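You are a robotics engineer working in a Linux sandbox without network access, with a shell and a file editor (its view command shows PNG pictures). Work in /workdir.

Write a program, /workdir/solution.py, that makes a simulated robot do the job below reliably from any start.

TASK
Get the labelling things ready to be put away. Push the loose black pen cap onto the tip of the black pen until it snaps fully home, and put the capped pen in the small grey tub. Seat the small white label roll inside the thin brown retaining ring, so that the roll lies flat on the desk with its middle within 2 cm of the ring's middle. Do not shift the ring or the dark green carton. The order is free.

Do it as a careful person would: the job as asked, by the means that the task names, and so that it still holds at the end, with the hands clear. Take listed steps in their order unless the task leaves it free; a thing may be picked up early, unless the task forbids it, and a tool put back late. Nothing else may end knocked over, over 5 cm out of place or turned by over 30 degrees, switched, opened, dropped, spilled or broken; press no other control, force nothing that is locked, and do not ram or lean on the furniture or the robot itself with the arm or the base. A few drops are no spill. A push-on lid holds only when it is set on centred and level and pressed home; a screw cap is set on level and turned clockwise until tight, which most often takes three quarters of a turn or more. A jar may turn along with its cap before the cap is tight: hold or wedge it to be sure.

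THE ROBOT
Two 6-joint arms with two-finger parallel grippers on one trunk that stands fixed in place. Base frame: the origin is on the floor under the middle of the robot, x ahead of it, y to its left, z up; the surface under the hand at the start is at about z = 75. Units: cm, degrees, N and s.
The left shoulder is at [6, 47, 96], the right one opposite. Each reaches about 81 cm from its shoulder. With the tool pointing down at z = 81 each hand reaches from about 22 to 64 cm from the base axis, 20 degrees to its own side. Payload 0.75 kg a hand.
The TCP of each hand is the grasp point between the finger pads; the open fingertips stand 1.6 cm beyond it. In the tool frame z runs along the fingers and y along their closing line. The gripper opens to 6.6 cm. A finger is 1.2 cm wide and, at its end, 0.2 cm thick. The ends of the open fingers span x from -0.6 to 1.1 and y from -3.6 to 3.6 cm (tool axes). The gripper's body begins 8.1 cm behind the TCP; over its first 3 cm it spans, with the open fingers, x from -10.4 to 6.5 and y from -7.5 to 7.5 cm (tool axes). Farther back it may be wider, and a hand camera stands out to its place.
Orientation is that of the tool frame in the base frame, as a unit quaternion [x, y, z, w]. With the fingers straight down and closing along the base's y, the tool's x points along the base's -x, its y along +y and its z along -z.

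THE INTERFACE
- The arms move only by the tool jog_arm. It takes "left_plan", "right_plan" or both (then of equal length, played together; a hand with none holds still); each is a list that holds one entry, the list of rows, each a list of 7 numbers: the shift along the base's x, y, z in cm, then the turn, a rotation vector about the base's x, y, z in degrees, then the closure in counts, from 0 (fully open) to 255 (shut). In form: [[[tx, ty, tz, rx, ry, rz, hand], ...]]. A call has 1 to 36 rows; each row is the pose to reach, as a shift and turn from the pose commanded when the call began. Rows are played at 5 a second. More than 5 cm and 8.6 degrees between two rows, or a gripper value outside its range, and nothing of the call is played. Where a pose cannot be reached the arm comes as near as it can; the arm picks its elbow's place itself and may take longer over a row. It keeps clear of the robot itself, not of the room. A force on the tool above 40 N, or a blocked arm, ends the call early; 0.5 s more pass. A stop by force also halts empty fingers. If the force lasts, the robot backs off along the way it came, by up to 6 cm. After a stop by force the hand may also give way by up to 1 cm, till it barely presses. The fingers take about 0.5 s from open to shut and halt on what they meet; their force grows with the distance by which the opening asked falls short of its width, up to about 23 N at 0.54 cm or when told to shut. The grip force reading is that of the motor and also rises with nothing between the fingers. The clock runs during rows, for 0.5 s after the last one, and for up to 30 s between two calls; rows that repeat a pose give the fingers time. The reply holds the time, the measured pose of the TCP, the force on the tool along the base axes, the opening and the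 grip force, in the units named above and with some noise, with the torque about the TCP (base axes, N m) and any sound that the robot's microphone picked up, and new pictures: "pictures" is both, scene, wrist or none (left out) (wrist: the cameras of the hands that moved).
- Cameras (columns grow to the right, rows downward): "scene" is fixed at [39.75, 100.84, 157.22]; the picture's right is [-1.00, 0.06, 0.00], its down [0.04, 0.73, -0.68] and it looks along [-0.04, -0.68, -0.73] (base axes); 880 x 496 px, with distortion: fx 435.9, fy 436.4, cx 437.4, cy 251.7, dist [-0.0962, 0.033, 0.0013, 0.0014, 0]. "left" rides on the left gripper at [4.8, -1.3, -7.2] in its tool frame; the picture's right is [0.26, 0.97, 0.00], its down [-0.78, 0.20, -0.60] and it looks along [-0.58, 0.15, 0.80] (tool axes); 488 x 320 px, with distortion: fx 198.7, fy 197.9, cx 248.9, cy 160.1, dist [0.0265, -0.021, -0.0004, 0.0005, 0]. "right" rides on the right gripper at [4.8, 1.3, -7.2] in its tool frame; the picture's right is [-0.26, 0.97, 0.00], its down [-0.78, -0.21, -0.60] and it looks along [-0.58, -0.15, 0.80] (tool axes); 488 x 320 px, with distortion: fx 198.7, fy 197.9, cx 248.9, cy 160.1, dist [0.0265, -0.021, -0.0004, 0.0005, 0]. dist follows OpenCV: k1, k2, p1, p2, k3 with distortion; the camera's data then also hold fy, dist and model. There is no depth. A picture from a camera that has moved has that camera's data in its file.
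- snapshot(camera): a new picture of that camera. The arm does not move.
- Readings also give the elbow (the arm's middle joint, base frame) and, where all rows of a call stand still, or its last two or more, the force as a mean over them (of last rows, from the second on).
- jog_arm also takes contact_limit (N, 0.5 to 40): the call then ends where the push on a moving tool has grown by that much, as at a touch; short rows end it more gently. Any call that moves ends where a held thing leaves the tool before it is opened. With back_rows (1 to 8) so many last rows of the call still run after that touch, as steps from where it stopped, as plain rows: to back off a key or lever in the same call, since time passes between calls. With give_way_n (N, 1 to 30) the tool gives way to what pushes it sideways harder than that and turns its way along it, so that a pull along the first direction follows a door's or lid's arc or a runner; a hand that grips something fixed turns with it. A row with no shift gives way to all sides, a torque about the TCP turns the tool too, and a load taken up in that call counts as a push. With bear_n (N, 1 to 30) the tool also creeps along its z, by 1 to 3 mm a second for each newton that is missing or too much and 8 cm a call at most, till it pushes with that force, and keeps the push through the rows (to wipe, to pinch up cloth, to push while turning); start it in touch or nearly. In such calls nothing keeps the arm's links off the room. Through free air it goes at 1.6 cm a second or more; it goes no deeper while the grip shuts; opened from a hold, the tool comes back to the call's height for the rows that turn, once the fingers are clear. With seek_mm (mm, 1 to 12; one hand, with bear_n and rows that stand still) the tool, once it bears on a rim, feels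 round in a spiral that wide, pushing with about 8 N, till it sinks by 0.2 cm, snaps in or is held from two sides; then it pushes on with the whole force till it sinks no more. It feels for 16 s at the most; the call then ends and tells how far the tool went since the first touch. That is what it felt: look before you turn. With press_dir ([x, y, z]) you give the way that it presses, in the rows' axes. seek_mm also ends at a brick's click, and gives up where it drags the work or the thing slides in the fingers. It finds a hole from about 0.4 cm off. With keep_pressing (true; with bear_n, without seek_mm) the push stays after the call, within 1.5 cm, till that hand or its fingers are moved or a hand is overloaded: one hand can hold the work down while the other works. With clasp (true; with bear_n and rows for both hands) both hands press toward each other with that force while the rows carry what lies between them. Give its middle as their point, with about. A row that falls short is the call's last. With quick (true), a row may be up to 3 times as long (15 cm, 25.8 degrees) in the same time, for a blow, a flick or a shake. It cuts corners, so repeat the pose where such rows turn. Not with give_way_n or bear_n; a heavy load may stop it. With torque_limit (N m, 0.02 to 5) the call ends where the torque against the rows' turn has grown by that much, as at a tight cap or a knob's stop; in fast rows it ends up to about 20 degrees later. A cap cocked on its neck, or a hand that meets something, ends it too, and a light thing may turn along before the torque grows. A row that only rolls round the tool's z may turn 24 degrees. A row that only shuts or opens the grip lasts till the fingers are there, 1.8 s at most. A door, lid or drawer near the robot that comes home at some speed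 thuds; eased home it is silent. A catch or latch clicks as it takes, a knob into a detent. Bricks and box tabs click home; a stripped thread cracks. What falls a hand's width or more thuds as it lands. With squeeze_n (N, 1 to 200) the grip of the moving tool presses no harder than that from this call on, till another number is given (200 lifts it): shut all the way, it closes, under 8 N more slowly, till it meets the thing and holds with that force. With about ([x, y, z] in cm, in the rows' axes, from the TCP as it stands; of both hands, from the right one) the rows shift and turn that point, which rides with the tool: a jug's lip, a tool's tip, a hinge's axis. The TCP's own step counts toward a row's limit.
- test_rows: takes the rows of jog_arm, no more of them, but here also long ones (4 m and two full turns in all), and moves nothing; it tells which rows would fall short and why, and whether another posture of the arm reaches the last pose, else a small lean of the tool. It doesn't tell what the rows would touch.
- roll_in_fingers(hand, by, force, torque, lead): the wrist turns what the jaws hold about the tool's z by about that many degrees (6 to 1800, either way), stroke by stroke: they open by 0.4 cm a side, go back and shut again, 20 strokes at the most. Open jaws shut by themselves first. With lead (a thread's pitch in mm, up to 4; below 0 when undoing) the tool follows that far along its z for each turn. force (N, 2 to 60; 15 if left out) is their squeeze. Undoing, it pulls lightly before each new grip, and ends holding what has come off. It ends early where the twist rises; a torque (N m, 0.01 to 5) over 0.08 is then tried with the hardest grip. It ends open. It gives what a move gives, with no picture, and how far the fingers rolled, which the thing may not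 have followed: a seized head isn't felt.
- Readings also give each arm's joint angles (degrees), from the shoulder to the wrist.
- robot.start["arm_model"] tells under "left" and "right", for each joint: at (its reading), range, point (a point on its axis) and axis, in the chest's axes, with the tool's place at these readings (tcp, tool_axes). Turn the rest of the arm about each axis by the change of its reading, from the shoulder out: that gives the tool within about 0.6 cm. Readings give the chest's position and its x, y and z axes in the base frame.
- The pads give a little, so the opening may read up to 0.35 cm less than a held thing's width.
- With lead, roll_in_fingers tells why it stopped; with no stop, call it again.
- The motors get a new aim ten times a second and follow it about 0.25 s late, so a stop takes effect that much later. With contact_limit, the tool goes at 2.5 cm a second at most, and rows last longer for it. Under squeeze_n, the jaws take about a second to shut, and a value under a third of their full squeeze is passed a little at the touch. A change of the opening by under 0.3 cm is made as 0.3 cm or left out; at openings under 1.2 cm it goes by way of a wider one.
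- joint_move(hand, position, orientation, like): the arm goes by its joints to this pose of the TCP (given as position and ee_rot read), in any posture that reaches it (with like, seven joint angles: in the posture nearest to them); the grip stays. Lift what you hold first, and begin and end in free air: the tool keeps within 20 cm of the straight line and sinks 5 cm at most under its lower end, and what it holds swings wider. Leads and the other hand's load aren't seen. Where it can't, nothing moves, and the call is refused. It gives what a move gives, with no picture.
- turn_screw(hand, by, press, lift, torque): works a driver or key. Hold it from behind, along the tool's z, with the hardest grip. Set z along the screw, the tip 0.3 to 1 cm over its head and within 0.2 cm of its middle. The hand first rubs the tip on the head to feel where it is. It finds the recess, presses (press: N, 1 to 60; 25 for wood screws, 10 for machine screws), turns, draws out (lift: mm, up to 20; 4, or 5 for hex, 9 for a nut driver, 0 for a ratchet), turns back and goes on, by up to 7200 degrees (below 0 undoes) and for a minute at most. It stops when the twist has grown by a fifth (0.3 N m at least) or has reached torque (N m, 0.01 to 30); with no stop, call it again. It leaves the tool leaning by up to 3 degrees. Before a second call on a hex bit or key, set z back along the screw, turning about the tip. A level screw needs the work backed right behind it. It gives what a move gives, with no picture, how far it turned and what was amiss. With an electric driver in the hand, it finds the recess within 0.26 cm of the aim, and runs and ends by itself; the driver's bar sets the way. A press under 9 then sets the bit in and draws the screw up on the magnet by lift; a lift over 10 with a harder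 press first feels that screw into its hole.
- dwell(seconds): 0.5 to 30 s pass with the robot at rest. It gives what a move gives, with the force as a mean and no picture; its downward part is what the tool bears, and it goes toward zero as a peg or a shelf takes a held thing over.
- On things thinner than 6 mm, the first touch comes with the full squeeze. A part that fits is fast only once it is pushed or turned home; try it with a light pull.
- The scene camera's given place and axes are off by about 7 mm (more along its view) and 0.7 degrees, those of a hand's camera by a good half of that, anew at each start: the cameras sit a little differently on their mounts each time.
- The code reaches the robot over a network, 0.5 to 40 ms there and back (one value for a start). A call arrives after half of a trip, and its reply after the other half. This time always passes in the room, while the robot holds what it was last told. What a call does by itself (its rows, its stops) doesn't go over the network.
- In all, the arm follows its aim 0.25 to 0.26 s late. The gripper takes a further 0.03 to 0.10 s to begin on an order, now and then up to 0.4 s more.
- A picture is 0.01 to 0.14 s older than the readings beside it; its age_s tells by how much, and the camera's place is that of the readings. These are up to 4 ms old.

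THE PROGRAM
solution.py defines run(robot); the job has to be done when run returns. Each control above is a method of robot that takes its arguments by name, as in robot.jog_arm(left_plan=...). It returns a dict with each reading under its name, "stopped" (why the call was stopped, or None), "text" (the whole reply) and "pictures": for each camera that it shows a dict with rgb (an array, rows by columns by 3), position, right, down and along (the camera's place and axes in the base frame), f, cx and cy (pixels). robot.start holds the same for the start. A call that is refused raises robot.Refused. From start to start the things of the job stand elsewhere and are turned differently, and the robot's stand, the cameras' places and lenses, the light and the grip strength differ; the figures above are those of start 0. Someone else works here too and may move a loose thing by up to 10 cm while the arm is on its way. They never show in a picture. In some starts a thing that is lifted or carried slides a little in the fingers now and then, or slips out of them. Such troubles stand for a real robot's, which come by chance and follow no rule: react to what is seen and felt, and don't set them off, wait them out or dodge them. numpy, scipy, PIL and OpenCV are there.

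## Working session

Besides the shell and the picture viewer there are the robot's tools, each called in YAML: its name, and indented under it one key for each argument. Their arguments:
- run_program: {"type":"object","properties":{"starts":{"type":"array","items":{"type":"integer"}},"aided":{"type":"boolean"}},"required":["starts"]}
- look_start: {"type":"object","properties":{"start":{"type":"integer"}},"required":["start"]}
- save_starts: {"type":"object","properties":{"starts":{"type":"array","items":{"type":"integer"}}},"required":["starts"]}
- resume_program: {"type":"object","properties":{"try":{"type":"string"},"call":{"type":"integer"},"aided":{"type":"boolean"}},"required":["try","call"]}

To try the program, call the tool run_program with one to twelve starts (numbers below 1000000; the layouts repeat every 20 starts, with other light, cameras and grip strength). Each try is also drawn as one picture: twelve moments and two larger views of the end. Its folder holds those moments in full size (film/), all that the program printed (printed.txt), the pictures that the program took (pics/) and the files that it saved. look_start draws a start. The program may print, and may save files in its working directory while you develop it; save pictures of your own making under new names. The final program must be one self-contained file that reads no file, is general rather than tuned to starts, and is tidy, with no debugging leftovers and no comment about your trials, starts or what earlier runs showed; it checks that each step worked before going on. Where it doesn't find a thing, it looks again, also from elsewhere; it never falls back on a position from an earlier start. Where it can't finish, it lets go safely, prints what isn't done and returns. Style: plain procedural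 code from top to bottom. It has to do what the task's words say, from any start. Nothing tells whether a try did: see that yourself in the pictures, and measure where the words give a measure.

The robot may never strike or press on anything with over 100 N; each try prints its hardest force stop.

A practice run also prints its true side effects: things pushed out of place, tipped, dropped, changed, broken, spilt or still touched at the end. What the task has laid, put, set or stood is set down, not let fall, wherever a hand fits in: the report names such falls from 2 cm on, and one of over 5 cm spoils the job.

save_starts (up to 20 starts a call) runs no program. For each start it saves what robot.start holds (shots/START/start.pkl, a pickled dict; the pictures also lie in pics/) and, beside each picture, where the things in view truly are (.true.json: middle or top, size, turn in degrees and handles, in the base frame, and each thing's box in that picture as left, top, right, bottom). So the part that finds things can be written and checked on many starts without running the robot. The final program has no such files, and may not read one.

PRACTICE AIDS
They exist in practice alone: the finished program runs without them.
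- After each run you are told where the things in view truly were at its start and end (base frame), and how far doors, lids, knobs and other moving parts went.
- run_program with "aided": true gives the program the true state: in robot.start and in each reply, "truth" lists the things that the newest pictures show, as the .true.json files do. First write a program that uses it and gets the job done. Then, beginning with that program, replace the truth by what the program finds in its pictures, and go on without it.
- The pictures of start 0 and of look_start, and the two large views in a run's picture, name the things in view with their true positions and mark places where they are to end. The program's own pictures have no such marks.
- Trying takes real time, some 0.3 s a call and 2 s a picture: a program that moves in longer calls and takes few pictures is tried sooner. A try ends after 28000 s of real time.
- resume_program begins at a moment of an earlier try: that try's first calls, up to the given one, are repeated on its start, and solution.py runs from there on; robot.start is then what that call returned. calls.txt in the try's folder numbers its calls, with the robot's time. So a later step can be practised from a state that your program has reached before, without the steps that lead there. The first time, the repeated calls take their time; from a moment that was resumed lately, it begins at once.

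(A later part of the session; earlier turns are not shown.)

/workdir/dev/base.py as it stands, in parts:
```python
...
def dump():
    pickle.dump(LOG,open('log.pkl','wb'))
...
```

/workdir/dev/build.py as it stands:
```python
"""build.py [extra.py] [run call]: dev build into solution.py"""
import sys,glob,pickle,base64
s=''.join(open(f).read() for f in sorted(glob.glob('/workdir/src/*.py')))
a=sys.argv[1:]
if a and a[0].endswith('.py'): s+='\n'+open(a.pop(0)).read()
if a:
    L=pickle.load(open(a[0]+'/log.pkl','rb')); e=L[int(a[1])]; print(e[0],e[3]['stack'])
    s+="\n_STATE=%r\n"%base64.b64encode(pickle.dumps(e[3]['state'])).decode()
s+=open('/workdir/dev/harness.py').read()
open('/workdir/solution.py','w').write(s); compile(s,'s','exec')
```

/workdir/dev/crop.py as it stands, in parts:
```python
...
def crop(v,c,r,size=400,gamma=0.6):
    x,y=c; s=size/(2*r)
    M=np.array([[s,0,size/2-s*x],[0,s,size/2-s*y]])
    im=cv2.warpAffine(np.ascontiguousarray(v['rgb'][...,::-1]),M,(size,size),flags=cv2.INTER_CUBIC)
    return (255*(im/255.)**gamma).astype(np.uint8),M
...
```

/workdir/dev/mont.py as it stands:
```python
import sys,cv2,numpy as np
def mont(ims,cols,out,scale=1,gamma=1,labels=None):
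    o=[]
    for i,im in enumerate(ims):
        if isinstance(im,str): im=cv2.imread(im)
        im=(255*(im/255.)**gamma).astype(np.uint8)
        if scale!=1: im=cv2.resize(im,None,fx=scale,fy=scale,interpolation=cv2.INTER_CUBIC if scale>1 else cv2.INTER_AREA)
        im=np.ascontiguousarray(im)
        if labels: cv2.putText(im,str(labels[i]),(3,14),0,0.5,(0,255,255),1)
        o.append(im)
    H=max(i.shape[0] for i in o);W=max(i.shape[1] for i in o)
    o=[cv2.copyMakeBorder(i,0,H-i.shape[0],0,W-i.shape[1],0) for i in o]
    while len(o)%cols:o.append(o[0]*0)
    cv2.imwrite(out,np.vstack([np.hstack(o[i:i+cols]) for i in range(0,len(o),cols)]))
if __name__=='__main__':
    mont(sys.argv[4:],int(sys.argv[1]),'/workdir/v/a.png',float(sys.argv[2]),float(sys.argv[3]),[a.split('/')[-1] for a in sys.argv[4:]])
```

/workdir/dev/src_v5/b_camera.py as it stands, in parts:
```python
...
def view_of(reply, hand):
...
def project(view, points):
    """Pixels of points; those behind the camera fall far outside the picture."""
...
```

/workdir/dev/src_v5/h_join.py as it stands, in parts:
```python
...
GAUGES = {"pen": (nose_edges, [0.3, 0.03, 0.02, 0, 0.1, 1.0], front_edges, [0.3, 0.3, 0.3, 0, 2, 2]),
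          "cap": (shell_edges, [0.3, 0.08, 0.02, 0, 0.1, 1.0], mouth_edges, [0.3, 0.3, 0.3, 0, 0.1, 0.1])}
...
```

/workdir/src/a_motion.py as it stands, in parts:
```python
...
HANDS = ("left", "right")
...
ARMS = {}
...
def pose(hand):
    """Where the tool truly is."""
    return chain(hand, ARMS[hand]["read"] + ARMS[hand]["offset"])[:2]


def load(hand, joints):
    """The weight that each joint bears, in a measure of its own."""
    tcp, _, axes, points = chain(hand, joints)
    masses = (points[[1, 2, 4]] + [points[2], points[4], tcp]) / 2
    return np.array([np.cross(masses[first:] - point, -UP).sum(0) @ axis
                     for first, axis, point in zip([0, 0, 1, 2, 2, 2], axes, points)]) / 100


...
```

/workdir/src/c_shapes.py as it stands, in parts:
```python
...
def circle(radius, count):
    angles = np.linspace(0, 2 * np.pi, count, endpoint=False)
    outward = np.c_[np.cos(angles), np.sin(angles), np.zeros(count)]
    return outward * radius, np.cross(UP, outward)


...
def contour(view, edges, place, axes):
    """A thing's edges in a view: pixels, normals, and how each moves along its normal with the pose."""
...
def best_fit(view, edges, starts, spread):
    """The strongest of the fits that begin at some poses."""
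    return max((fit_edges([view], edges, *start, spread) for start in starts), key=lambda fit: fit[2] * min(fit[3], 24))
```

```bash
cd /workdir/runs/031_start208; sed -n 75,110p calls.txt | tr '\n' ';'; ls pics | sed -n 20,50p | tr '\n' ' '; cd /workdir/dev; python3 build.py
```

```text
75 147.8 s jog_arm;76 148.8 s jog_arm;77 148.8 s snapshot;78 148.9 s snapshot;79 150.4 s jog_arm;80 151.3 s jog_arm;81 151.3 s snapshot;82 151.4 s snapshot;83 152.5 s jog_arm;84 153.3 s jog_arm;85 154.4 s jog_arm;86 158.2 s jog_arm;87 160.2 s jog_arm;88 165.4 s jog_arm;89 165.4 s snapshot;90 167.3 s jog_arm;91 167.3 s snapshot;92 174.3 s jog_arm;93 174.4 s snapshot;94 182.0 s jog_arm;95 182.0 s snapshot;96 184.2 s jog_arm;97 184.3 s snapshot;98 186.7 s jog_arm;99 186.8 s snapshot;100 189.2 s jog_arm;101 189.2 s snapshot;102 198.1 s jog_arm;103 204.9 s jog_arm;104 205.0 s snapshot;105 206.8 s jog_arm;106 206.9 s snapshot;107 213.5 s jog_arm;108 213.6 s snapshot;109 221.0 s jog_arm;110 221.1 s snapshot;013_left.png 014_right.json 014_right.png 017_left.json 017_left.png 018_right.json 018_right.png 020_left.json 020_left.png 021_right.json 021_right.png 024_left.json 024_left.png 025_right.json 025_right.png 029_left.json 029_left.png 030_right.json 030_right.png 034_right.json 034_right.png 038_left.json 038_left.png 042_left.json 042_left.png 044_left.json 044_left.png 047_left.json 047_left.png 055_left.json 055_left.png 
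```

run_program:
  starts: [208]
  aided: true

```text
start 208: the program ran to its end; ended at 798 s after 551 calls; force stops 1, the hardest at 40 N; side effects: none; picture: runs/032_start208/film.png
truly, at the start (base frame, cm): gel pen middle [52.0, 4.2, 85.8], turned -90.0 degrees; desk waste tub middle [45.8, 17.4, 78.0], turned -38.0 degrees; small label roll middle [40.4, -13.5, 76.8], turned -50.0 degrees; bare desk strip top [42.7, 13.0, 75.0], turned -90.0 degrees; pen cap middle [47.7, -3.5, 85.7], turned 0.0 degrees; brown rubber band middle [36.2, -25.7, 75.1], turned -89.0 degrees; sealed cragfil carton middle [48.0, 0.0, 80.1], turned -90.0 degrees; near dust flap of the y-series carton middle [56.7, 52.5, 86.7], turned to 142.0 degrees (shut 0.0, open 150.0); tester switch middle [64.4, -24.6, 78.9], turned to -12.0 degrees (shut -12.0, open 12.0); test key middle [69.8, -24.6, 78.8], slid to -0.0 (shut 0.0, open 0.2); ink pad middle [62.0, 67.0, 75.6], turned -90.0 degrees; sponge middle [62.0, -40.0, 76.6]; screen tester middle [71.0, -19.0, 77.4], turned -90.0 degrees; contact bar middle [74.2, -6.8, 85.2], turned to 110.0 degrees (shut 0.0, open 110.0); y-series carton tuck flap middle [67.8, 46.1, 95.7], turned to 18.0 degrees (shut 4.0, open 90.0)
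truly, at the end (base frame, cm): gel pen middle [46.8, 17.7, 77.9], turned 115.0 degrees; desk waste tub middle [45.8, 17.4, 78.0], turned -38.0 degrees; small label roll middle [36.2, -25.8, 76.8], turned -50.0 degrees; bare desk strip top [42.7, 13.0, 75.0], turned -90.0 degrees; brown rubber band middle [36.2, -25.7, 75.1], turned -89.0 degrees; pen cap middle [40.6, 15.8, 76.3], turned 128.0 degrees; tester switch middle [64.4, -24.6, 78.9], turned to -12.0 degrees (shut -12.0, open 12.0); near dust flap of the y-series carton middle [56.7, 52.5, 86.7], turned to 142.0 degrees (shut 0.0, open 150.0); sponge middle [62.0, -40.0, 76.6]; y-series carton tuck flap middle [67.8, 46.1, 95.7], turned to 18.0 degrees (shut 4.0, open 90.0); y-series carton lid middle [67.8, 46.0, 90.4], turned to 100.0 degrees (shut 0.0, open 175.0); test key middle [69.8, -24.6, 78.8], slid to -0.0 (shut 0.0, open 0.2); lot k pouch middle [67.1, 37.4, 77.2]; lot k pouch middle [66.9, 37.4, 76.3]; protective film middle [66.9, 22.5, 75.6], its own corners [[58.4, 25.4, 75.6], [58.9, 18.5, 75.6], [74.6, 19.6, 75.6], [74.1, 26.5, 75.6]], 100% lying open; filmed phone screen middle [66.5, 22.5, 75.4], turned -86.0 degrees
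truly, parts that move: near dust flap of the y-series carton turns from 0 (shut) to 150 (open) degrees: 142 at the start, 142 to 142 on the way, 142 at the end; tester switch turns from -12 (shut) to 12 (open) degrees: -12 at the start, -12 to -12 on the way, -12 at the end; test key slides from 0 (shut) to 2 (open) mm: -0 at the start, -0 to -0 on the way, -0 at the end; contact bar turns from 0 (shut) to 110 (open) degrees: 110 at the start, 110 to 110 on the way, 110 at the end; y-series carton tuck flap turns from 4 (shut) to 90 (open) degrees: 18 at the start, 18 to 18 on the way, 18 at the end; y-series carton lid turns from 0 (shut) to 175 (open) degrees: 100 at the start, 100 to 100 on the way, 100 at the end
cap_pen: the cap slipped out of the fingers
cap_pen: stopped in row 1 (left hand): the force on the tool passed its limit at 40 N (the readings are from after the stop); the commanded pose is now the measured one
cap_pen: the cap does not snap on
cap_pen: the cap does not snap on
done: cap the pen
done: put the pen in the tub
done: seat the roll in the ring
```

```bash
cd /workdir/dev; grep -vE " thread | down | grasp " ../runs/032_start208/notes.txt | cut -c1-200 | sed -n 7,140p
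```

```text
31 cap [48.53, -4.23, 86.03] 89.38
38 seen pen [52.65, 3.74, 85.99] -0.64
49 gap pen 0.84
61 seen cap [48.5, -4.16, 86.1] 89.34
68 gap cap 1.08
72 REPLY jog_arm attempt/cap_pen/join/settle/glide/follow/play stopped in row 3 (right hand): the held thing left the tool; the commanded pose is now the measured one []
72 TROUBLE cap_pen the cap slipped out of the fingers
80 search cap [44.8, -2.34, 86.04] 46.31
87 seen cap [44.72, -2.36, 86.08] 46.84
96 gap cap 1.08
104 gauge pen 0.58 51 0.72 50 moved [0.32, 0.01, 0.1] [-0.89, -0.6]
109 gauge pen 0.57 51 0.79 72 moved [-0.04, -0.01, -0.03] [0.52, -0.17]
109 gauge cap 0.47 35 0.66 24 moved [-0.03, -0.24, 0.79] [0.07, 0.01]
113 gauge pen 0.56 51 0.63 61 moved [0.03, -0.01, -0.07] [-0.48, 0.61]
113 gauge cap 0.5 35 0.44 24 moved [0.33, 0.12, 0.21] [0.19, 0.0]
141 press 1.5 5.68 [-0.03, -0.0, -0.04]
142 press 3.0 5.66 [-0.04, -0.0, -0.1]
143 press 4.5 5.65 [-0.02, -0.0, -0.12]
144 press 6.0 5.64 [-0.03, -0.0, -0.14]
145 press 7.5 5.65 [-0.1, 0.0, -0.13]
146 press 9.0 5.64 [-0.06, 0.0, -0.11]
147 press 10.5 5.65 [-0.09, 0.0, -0.08]
148 REPLY jog_arm attempt/cap_pen/join/press/nudge/play stopped in row 1 (left hand): the force on the tool passed its limit at 40 N (the readings are from after the stop); the commanded pose is now t
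148 TROUBLE cap_pen stopped in row 1 (left hand): the force on the tool passed its limit at 40 N (the readings are from after the stop); the commanded pose is now the measured one
154 gauge pen 0.49 51 0.69 42 moved [-0.05, -0.04, -0.15] [-0.02, -0.31]
159 gauge pen 0.65 51 0.78 60 moved [-0.01, 0.04, 0.19] [-0.35, -2.46]
159 gauge cap 0.47 33 0.57 24 moved [-0.11, -0.02, -0.06] [0.15, 0.01]
163 gauge pen 0.56 51 0.68 63 moved [0.03, 0.01, 0.01] [0.31, -0.16]
163 gauge cap 0.5 33 0.49 24 moved [-0.05, -0.03, 0.07] [-0.24, -0.0]
190 press 1.5 5.8 [-0.07, -0.0, -0.08]
191 press 3.0 5.79 [-0.06, -0.0, -0.14]
192 press 4.5 5.79 [-0.05, -0.0, -0.13]
193 press 6.0 5.78 [-0.07, -0.0, -0.07]
194 press 7.5 5.79 [-0.09, -0.0, -0.07]
195 press 9.0 5.77 [-0.08, -0.0, -0.08]
196 press 10.5 5.8 [-0.06, 0.0, -0.03]
197 press 12.0 5.77 [-0.05, -0.0, -0.06]
199 failed round
202 back 7.29 [0.05, -0.0, 0.04]
206 gauge pen 0.53 51 0.8 56 moved [0.02, -0.02, -0.02] [-1.42, -2.37]
206 gauge cap 0.55 30 0.71 24 moved [-1.4, 0.04, -0.25] [-1.58, -0.0]
215 gauge pen 0.53 51 0.7 82 moved [0.24, -0.01, -0.01] [0.31, 6.08]
215 gauge cap 0.59 34 0.29 24 moved [1.49, 0.01, 0.41] [0.69, -0.05]
240 press 1.5 4.88 [-0.14, 0.02, -0.31]
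241 press 3.0 4.73 [-0.18, 0.02, -0.26]
242 press 4.5 4.45 [-0.31, 0.02, -0.18]
244 failed round
247 back 7.05 [0.04, -0.03, 0.3]
251 gauge pen 0.63 51 0.56 86 moved [-0.36, 0.03, 0.01] [0.6, 5.9]
251 gauge cap 0.53 35 0.33 24 moved [2.52, 0.38, -0.87] [2.05, -0.22]
252 failed round
255 back 7.25 [-0.1, 0.01, 0.04]
284 TROUBLE cap_pen the cap does not snap on
294 seen pen [48.68, 1.2, 85.95] -15.16
304 gap pen 0.84
317 seen cap [45.09, -1.73, 86.03] 45.59
325 gap cap 1.12
333 gauge pen 0.58 51 0.71 47 moved [0.31, 0.01, 0.13] [-1.33, 1.06]
338 gauge pen 0.62 51 0.77 72 moved [-0.05, 0.0, 0.03] [0.01, -0.65]
338 gauge cap 0.5 34 0.62 24 moved [-0.34, -0.21, 0.7] [0.03, 0.0]
342 gauge pen 0.51 51 0.69 64 moved [-0.16, 0.01, 0.06] [2.49, -1.11]
342 gauge cap 0.47 39 0.49 24 moved [0.53, 0.06, 0.06] [0.14, 0.0]
368 failed round
371 back 7.32 [-0.07, 0.0, 0.02]
375 gauge pen 0.61 51 0.8 55 moved [0.09, 0.0, -0.05] [-2.6, 2.34]
375 gauge cap 0.55 34 0.43 24 moved [0.18, 0.07, -0.54] [-0.18, -0.0]
376 failed round
379 back 7.4 [0.07, -0.01, 0.17]
383 gauge pen 0.65 51 0.77 87 moved [0.04, -0.01, -0.05] [-0.26, 0.57]
383 gauge cap 0.53 34 0.52 24 moved [-0.01, -0.03, 0.15] [0.64, 0.05]
384 failed round
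387 back 7.32 [0.16, 0.0, 0.1]
420 TROUBLE cap_pen the cap does not snap on
430 seen pen [48.72, 1.18, 85.99] -15.93
440 gap pen 0.84
453 seen cap [48.76, -2.15, 85.93] 15.26
460 gap cap 1.08
468 gauge pen 0.65 51 0.72 49 moved [0.33, 0.02, 0.17] [-1.38, 0.49]
473 gauge pen 0.61 51 0.74 86 moved [-0.14, -0.02, -0.05] [-0.07, -0.12]
473 gauge cap 0.71 34 0.64 24 moved [0.0, 0.12, 0.37] [-0.66, -0.09]
476 gauge pen 0.55 51 0.66 74 moved [-0.02, 0.02, 0.05] [0.53, -0.74]
476 gauge cap 0.72 34 0.75 24 moved [-0.0, 0.01, 0.02] [0.06, 0.0]
490 press 1.5 5.25 [0.01, -0.0, 0.07]
491 press 3.0 5.25 [0.0, -0.0, 0.11]
492 press 4.5 5.29 [0.08, -0.0, 0.1]
493 REPLY jog_arm attempt/cap_pen/join/press/nudge/play None ['heard: snap']
493 press 6.0 5.15 [0.01, -0.0, 0.1]
506 seen tub [46.64, 17.2, 80.99] 51.43
510 tub [-0.4, -0.23, -0.07]
514 in tub [46.61, 18.42, 78.2] 0.22 168
514 in tub [47.77, 17.39, 77.83] 0.61 189
522 seen roll [41.11, -13.9, 78.77] -0.0
532 gap roll 2.91
535 roll in hand [0.04, 0.05, 0.08] [-0.03, -0.62, -0.0] 0.79
537 roll in hand [0.0, -0.01, -0.03] [-0.1, -0.0, -0.0] 0.83
539 roll in hand [-0.01, 0.02, -0.01] [0.0, 0.03, -0.0] 0.79
539 seen ring [36.82, -26.04, 75.21] 0.01
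550 seated [36.68, -26.1, 78.77] [0.01, -0.0] 0.83 [36.79, -26.03, 75.18] 0.79
551 cpu 43.56
```

```bash
cd /workdir/dev; cat an54.py; cat an50.py; python3 an54.py ../runs/032_start208 108 112 158 162 337 341 472 475
```

```text
from crop import *
import copy
run=sys.argv[1]
L=pickle.load(open(run+'/log.pkl','rb')); r=R0(); r.start=L[0][2]; set_up(r)
ims=[];lab=[]
for i in map(int,sys.argv[2:]):
    a,t=copy.deepcopy(L[i+1][3]['state']); ARMS.update(copy.deepcopy(L[i][3]['state'][0]))
    for h in HANDS: ARMS[h]['held']=a[h]['held']
    for j in (i-1,i):
        v=view_of(L[j][2],L[j][1]['camera']); p,ax=held_pose('right')
        im,M=crop(v,project(v,p+1.2*ax[:,0]),50,400,0.5)
        px=contour(v,shell_edges if v['hand']=='right' else mouth_edges,p,ax)[0]
        for q in px@M[:,:2].T+M[:,2]: cv2.circle(im,tuple(np.round(q*16).astype(int)),14,(0,0,255),-1,16,4)
        ims.append(im); lab.append('%d %s'%(j,v['hand']))
mont(ims,4,'/workdir/v/a.png',labels=lab)
from ld import *
run=sys.argv[1]; a,b=int(sys.argv[2]),int(sys.argv[3])
L=pickle.load(open(run+'/log.pkl','rb'))
for i,l in enumerate(L[a:b],a):
    T={x['name']:x for x in l[2].get('truth') or []}
    p,c=T.get('gel pen'),T.get('pen cap')
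    o=l[2]
    print(i,l[0][:4],l[3]['stack'][-3:-1] if l[0]!='snapshot' else l[1]['camera'],'pen',p and (p['centre'],p.get('yaw'),p.get('tilt')),'cap',c and (c['centre'],c.get('yaw'),c.get('tilt')),o.get('left_finger_gap'),o.get('right_finger_gap'),o.get('left_wrist_force'),o.get('right_wrist_force'))Traceback (most recent call last):
  File "/workdir/dev/an54.py", line 10, in <module>
    v=view_of(L[j][2],L[j][1]['camera']); p,ax=held_pose('right')
                      ~~~~~~~^^^^^^^^^^
KeyError: 'camera'
```

View /workdir/v/a.png

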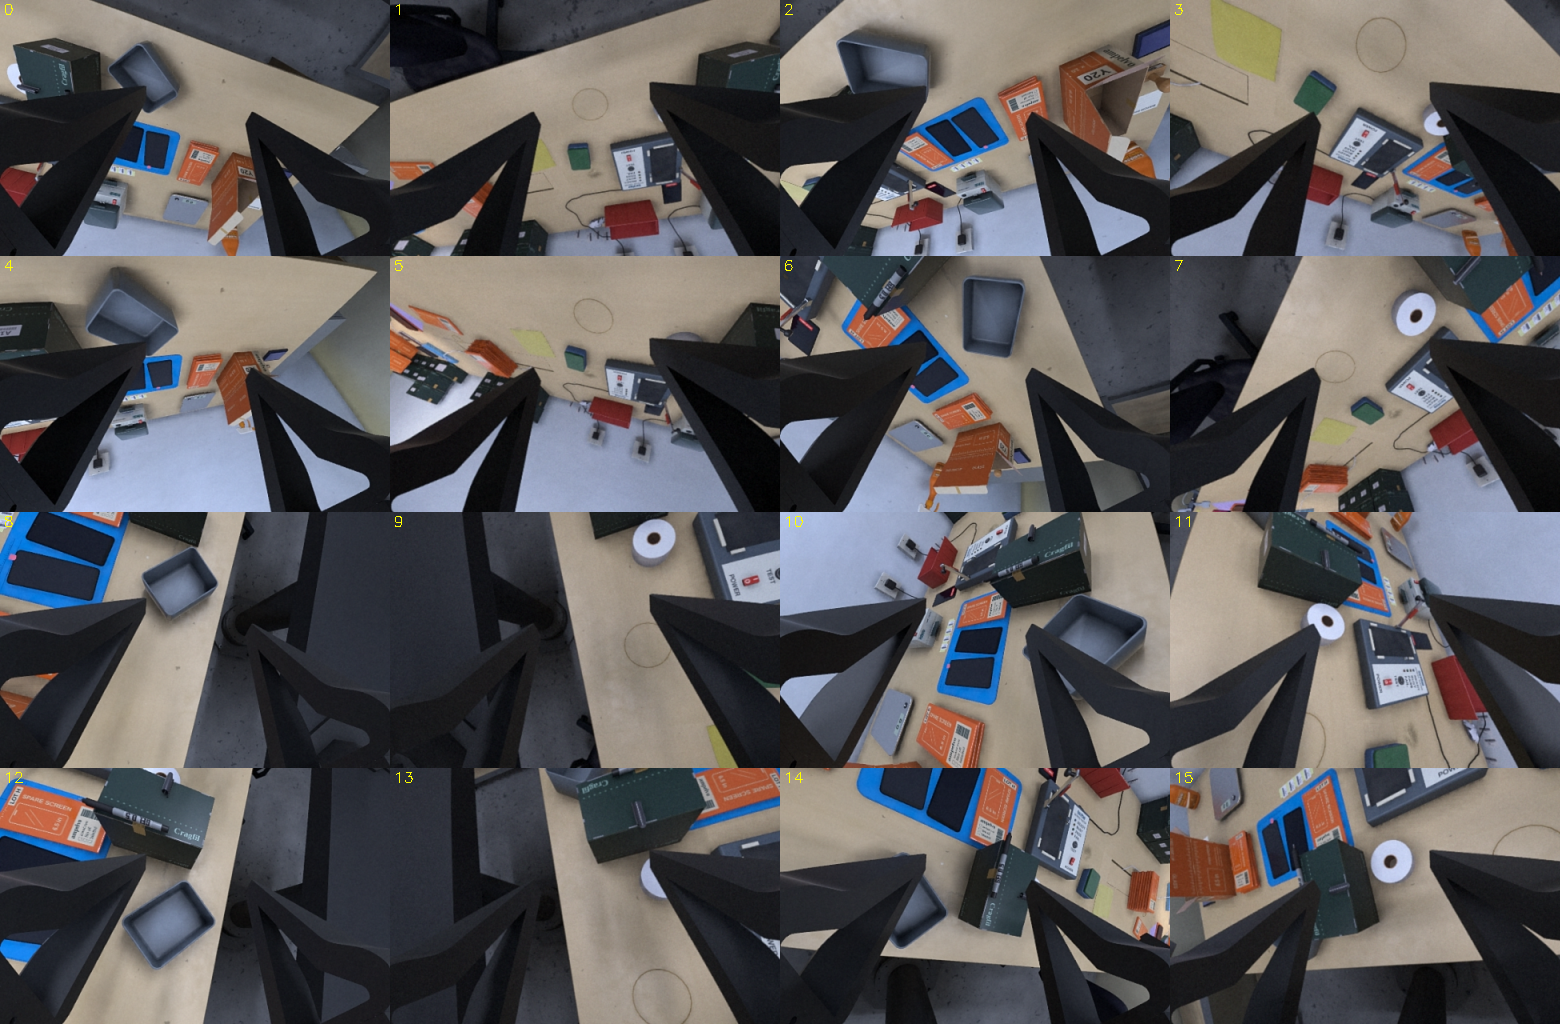

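```bash
cd /workdir/dev; python3 an54.py ../runs/032_start208 109 113 159 206 338 342 473 476 && python3 an50.py ../runs/032_start208 66 116 | cut -c1-230 | grep -E "snap|settle|rise|swing" | head -40
```

```text
67 snap right pen ([40.9, 29.8, 89.8], -180.0, 90) cap ([47.7, -3.4, 85.7], 0.0, 90) None None None None
70 jog_ ['swing', 'follow'] pen ([40.8, 29.8, 89.7], -180.0, 90) cap ([43.3, -2.9, 93.7], 2.0, 91) 0.84 1.08 [-3.1, -0.3, 2.6] [12.8, 11.2, -3.8]
71 jog_ ['swing', 'follow'] pen ([43.3, 14.7, 93.9], -178.0, 91) cap ([43.3, -2.9, 93.8], 2.0, 91) 0.84 1.08 [-21.2, 6.4, 0.5] [11.1, 8.2, -3.4]
73 jog_ ['swing', 'follow'] pen ([40.9, 29.9, 89.6], -180.0, 90) cap ([44.4, -1.7, 85.8], 138.0, 90) 0.84 0.0 [15.7, -0.8, -5.1] [-0.7, -0.1, 0.9]
75 jog_ ['swing', 'follow'] pen ([40.8, 30.0, 89.6], -180.0, 90) cap ([44.4, -1.7, 85.8], 138.0, 90) 0.84 6.6 [10.3, -1.1, -5.2] [-12.0, -13.2, -5.1]
76 snap right pen ([40.8, 30.0, 89.6], -180.0, 90) cap ([44.4, -1.7, 85.8], 138.0, 90) None None None None
77 jog_ ['swing', 'follow'] pen ([40.8, 30.0, 89.6], -180.0, 90) cap ([44.4, -1.7, 85.8], 138.0, 90) 0.84 6.6 [10.0, 0.3, -4.7] [-8.5, -13.8, -3.3]
78 snap right pen ([40.8, 30.0, 89.6], -180.0, 90) cap ([44.4, -1.7, 85.8], 138.0, 90) None None None None
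79 jog_ ['swing', 'follow'] pen ([40.8, 30.0, 89.7], -179.0, 90) cap ([44.4, -1.7, 85.8], 138.0, 90) 0.84 6.6 [7.3, -0.2, -4.7] [-7.5, -6.8, 1.8]
80 snap right pen ([40.8, 30.0, 89.7], -179.0, 90) cap ([44.4, -1.7, 85.8], 138.0, 90) None None None None
81 jog_ ['swing', 'follow'] pen ([40.8, 30.0, 89.8], -179.0, 90) cap ([44.4, -1.7, 85.8], 138.0, 90) 0.84 6.6 [5.7, 0.9, -5.0] [14.2, 16.7, 0.2]
82 jog_ ['swing', 'follow'] pen ([40.8, 30.1, 89.8], -179.0, 90) cap ([44.4, -1.7, 85.8], 138.0, 90) 0.84 6.6 [4.8, -0.6, -2.1] [10.3, 15.2, -0.6]
83 snap right pen ([40.8, 30.1, 89.8], -179.0, 90) cap ([44.4, -1.7, 85.8], 138.0, 90) None None None None
84 jog_ ['swing', 'follow'] pen ([40.8, 30.1, 89.8], -179.0, 90) cap ([44.4, -1.7, 85.8], 138.0, 90) 0.84 6.6 [4.9, 0.2, -3.1] [1.4, 1.9, 5.2]
85 snap right pen ([40.8, 30.1, 89.8], -179.0, 90) cap ([44.4, -1.7, 85.8], 138.0, 90) None None None None
86 jog_ ['swing', 'follow'] pen ([40.8, 30.1, 89.9], -179.0, 90) cap ([44.4, -1.7, 85.8], 138.0, 90) 0.84 6.6 [4.0, 0.5, -3.8] [1.4, 3.6, 6.0]
87 snap right pen ([40.8, 30.1, 89.9], -179.0, 90) cap ([44.4, -1.7, 85.8], 138.0, 90) None None None None
88 jog_ ['swing', 'follow'] pen ([40.8, 30.1, 89.9], -179.0, 90) cap ([44.4, -1.7, 85.8], 138.0, 90) 0.84 6.6 [4.4, -0.6, -4.0] [10.9, 15.2, -4.0]
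95 snap right pen ([40.8, 30.1, 89.9], -179.0, 90) cap ([44.4, -1.7, 85.8], 138.0, 90) None None None None
98 jog_ ['swing', 'follow'] pen ([40.8, 30.1, 90.0], -179.0, 90) cap ([43.0, -2.8, 92.3], -155.0, 6) 0.84 1.08 [2.5, -0.1, -2.9] [11.3, 12.9, -3.3]
99 jog_ ['swing', 'follow'] pen ([40.8, 30.1, 90.0], -179.0, 90) cap ([43.0, -3.0, 94.2], -2.0, 90) 0.84 1.08 [1.6, 0.1, -1.9] [8.6, 10.0, -3.2]
100 jog_ ['swing', 'follow'] pen ([43.2, 14.6, 93.8], -177.0, 91) cap ([43.0, -3.0, 94.2], -2.0, 90) 0.84 1.08 [-21.3, 6.5, 1.1] [8.0, 10.3, -3.5]
102 jog_ ['settle', 'nudge'] pen ([43.2, 11.1, 93.8], -178.0, 91) cap ([43.0, 0.6, 94.3], -3.0, 90) 0.84 1.08 [-19.4, 8.3, 1.2] [-10.4, -11.1, -0.3]
103 snap left pen ([43.2, 11.1, 93.8], -178.0, 91) cap ([43.0, 0.6, 94.3], -3.0, 90) None None None None
104 snap right pen ([43.2, 11.1, 93.8], -178.0, 91) cap ([43.0, 0.6, 94.3], -2.0, 90) None None None None
108 snap left pen ([44.7, 10.2, 93.6], -173.0, 91) cap ([43.0, 1.1, 94.3], -5.0, 90) None None None None
109 snap right pen ([44.7, 10.2, 93.6], -173.0, 91) cap ([43.0, 1.1, 94.3], -5.0, 90) None None None None
111 jog_ ['settle', 'nudge'] pen ([42.9, 9.5, 94.8], -174.0, 91) cap ([43.0, 1.1, 94.4], -5.0, 90) 0.84 1.08 [24.7, -9.0, -3.2] [2.7, 4.7, -1.0]
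112 snap left pen ([42.9, 9.5, 94.7], -174.0, 91) cap ([43.0, 1.1, 94.4], -5.0, 90) None None None None
113 snap right pen ([42.9, 9.5, 94.7], -174.0, 91) cap ([43.0, 1.1, 94.4], -5.0, 90) None None None None
115 jog_ ['settle', 'nudge'] pen ([43.1, 9.4, 94.7], -172.0, 92) cap ([43.0, 1.1, 94.4], -5.0, 90) 0.84 1.08 [-23.7, 7.7, 0.2] [2.3, 3.8, -0.7]
```

View /workdir/v/a.png

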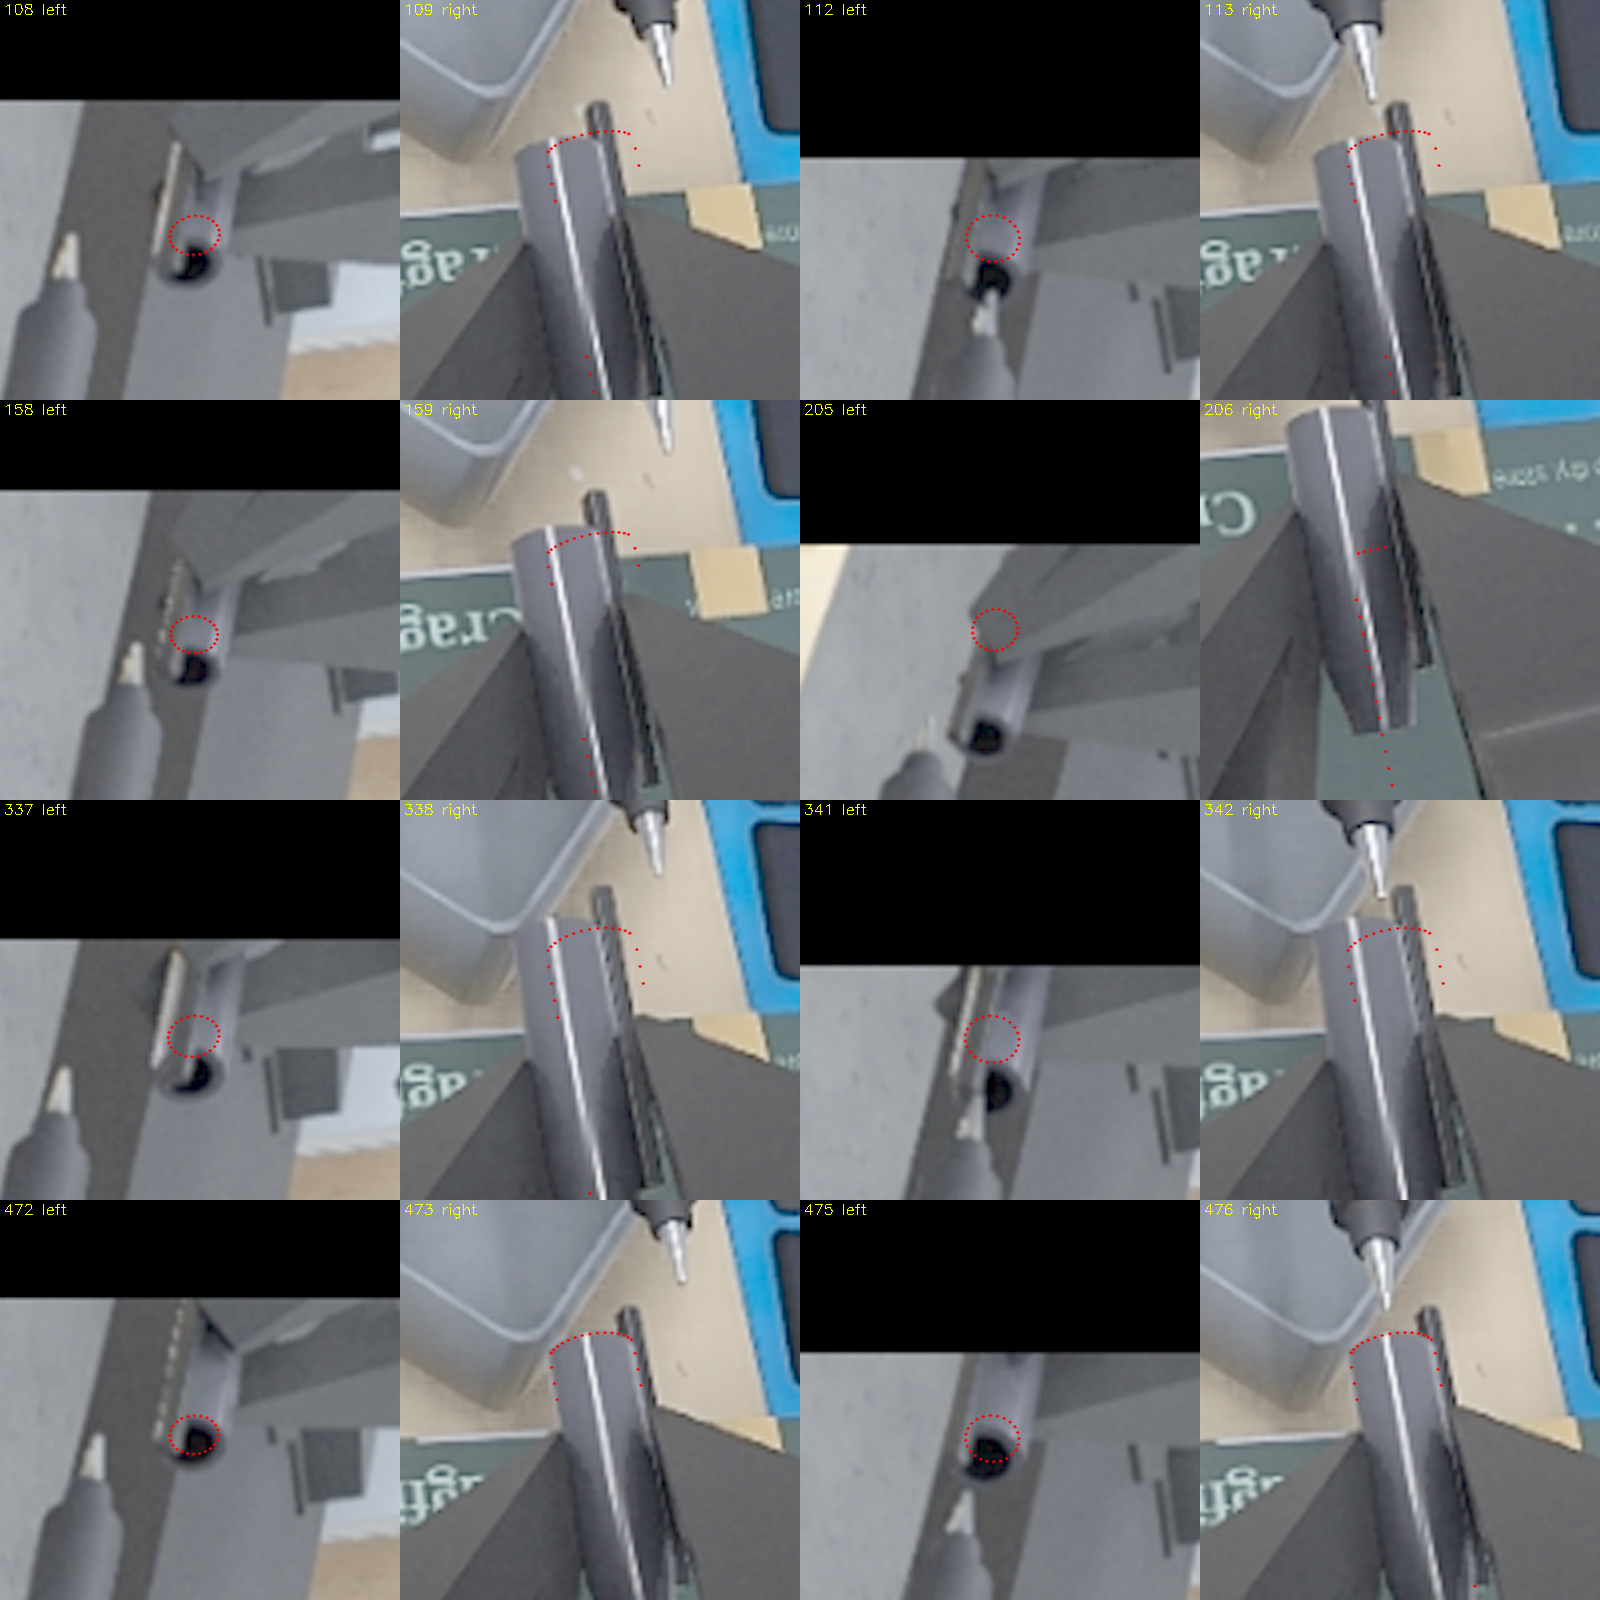

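```bash
cd /workdir/dev; cat crop.py; cat > an63.py <<'E'
"""collect gauge pairs of many runs into gauges.pkl"""
from ld import *
import copy,os
out=[]
for d in sorted(sum([glob.glob('/workdir/runs/%s_*'%a) for a in ('024','025','026','028','029','030','032')],[])):
    if not os.path.exists(d+'/log.pkl'): continue
    L=pickle.load(open(d+'/log.pkl','rb'))
    n=0
    for i,l in enumerate(L[:-1]):
        if l[0]=='snapshot' and l[1]['camera']=='right' and 'gauge_rods' in l[3]['stack'] and 'line_up' in l[3]['stack']:
            a=l[3]['state'][0]
            if 'taken' not in a['right']: continue
            out.append(dict(run=os.path.basename(d),call=i,arms=a,after=L[i+1][3]['state'][0],left=L[i-1][2]['pictures'],right=l[2]['pictures'],truth=l[2].get('truth')))
            n+=1
    print(os.path.basename(d),n,end='; ')
pickle.dump(out,open('gauges.pkl','wb')); print(len(out))
E
python3 an63.py
```

```text
from ld import *
def crop(v,c,r,size=400,gamma=0.6):
    x,y=c; s=size/(2*r)
    M=np.array([[s,0,size/2-s*x],[0,s,size/2-s*y]])
    im=cv2.warpAffine(np.ascontiguousarray(v['rgb'][...,::-1]),M,(size,size),flags=cv2.INTER_CUBIC)
    return (255*(im/255.)**gamma).astype(np.uint8),M
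def draw(v,edges,place,axes,size=400,r=None,gamma=0.6):
    px,_,_=contour(v,edges,place,axes)
    if len(px)==0: return np.zeros((size,size,3),np.uint8)
    c=(px.max(0)+px.min(0))/2; r=r or max(25,(px.max(0)-px.min(0)).max()*0.6)
    im,M=crop(v,c,r,size,gamma)
    for q in px@M[:,:2].T+M[:,2]: cv2.circle(im,tuple(np.round(q*16).astype(int)),18,(0,0,255),-1,16,4)
    return im
def unwrap(v,place,axes,x0,x1,hw=1.2,s=100,gamma=0.6):
    a=axes[:,0]; u=unit(np.cross(a,v['eye']-place))
    X,Y=np.meshgrid(np.arange(x0,x1,1/s),np.arange(-hw,hw,1/s))
    p=project(v,place+X[...,None]*a+Y[...,None]*u).astype(np.float32)
    im=cv2.remap(np.ascontiguousarray(v['rgb'][...,::-1]),p[...,0],p[...,1],cv2.INTER_CUBIC)
    im=(255*(im/255.)**gamma).astype(np.uint8)
    for x in np.arange(np.ceil(x0*2)/2,x1,0.5):
        for y in (-1,-0.5,0,0.5,1): cv2.circle(im,(int(round((x-x0)*s)),int(round((y+hw)*s))),2 if x%1==0 else 1,(0,255,255) if x else (0,0,255),-1)
    return im
024_start16 2; 024_start17 2; 024_start19 2; 024_start6 2; 025_start1 2; 025_start2 3; 025_start3 2; 025_start4 2; 025_start5 2; 025_start8 2; 026_start25 2; 026_start27 0; 026_start32 2; 026_start34 2; 026_start35 2; 026_start39 2; 028_start41 2; 028_start43 2; 028_start44 2; 028_start46 2; 028_start47 2; 028_start49 2; 028_start50 28; 028_start52 2; 029_start42 4; 029_start45 6; 029_start48 8; 029_start50 2; 029_start51 6; 029_start52 2; 030_start51 2; 030_start52 2; 030_start53 2; 030_start54 2; 030_start55 2; 030_start56 2; 032_start208 13; 126
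```

```bash
cd /workdir/dev; cat > an64.py <<'E'
"""own-camera cap fit on logged gauge pictures"""
from crop import *
import copy
G=pickle.load(open('gauges.pkl','rb'))
def setup(g):
    ARMS.update(copy.deepcopy(g['arms']))
    return {h:view_of(dict(pictures=g[h]),h) for h in HANDS}
def own(views):
    (tcp, tool), (_, seat, seat_axes) = pose('right'), ARMS['right']["taken"]
    slid = [(tcp + tool @ (seat + seat_axes[:, 0] * x), tool @ seat_axes) for x in (0, -0.8, 0.8)]
    f=best_fit(views['right'], GAUGES['cap'][0], slid, GAUGES['cap'][1])
    return f,(f[0]-slid[0][0])@slid[0][1]
def pic(v,f,edges,size=200,r=36):
    im,M=crop(v,project(v,f[0]+1.3*f[1][:,0]),r,size,0.5)
    for q in contour(v,edges,f[0],f[1])[0]@M[:,:2].T+M[:,2]: cv2.circle(im,tuple(np.round(q*16).astype(int)),12,(0,0,255),-1,16,4)
    return im
def pick():
    seen={};S=[]
    for g in G:
        n=seen[g['run']]=seen.get(g['run'],0)+1
        if n==1 or (g['run'].startswith('032')) or (g['run']=='028_start50' and n%5==0) or (g['run'].startswith('029') and n%4==0): S.append(g)
    return S
if __name__=='__main__':
    ims=[];lab=[]
    for g in pick():
        V=setup(g); f,d=own(V)
        ims.append(pic(V['right'],f,GAUGES['cap'][0])); lab.append('%s %d %.2f %.2f'%(g['run'].split('start')[1],g['call'],f[2],d[1]))
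    mont(ims,9,'/workdir/v/a.png',labels=lab)
E
python3 an64.py
```

```text
(no output)
```

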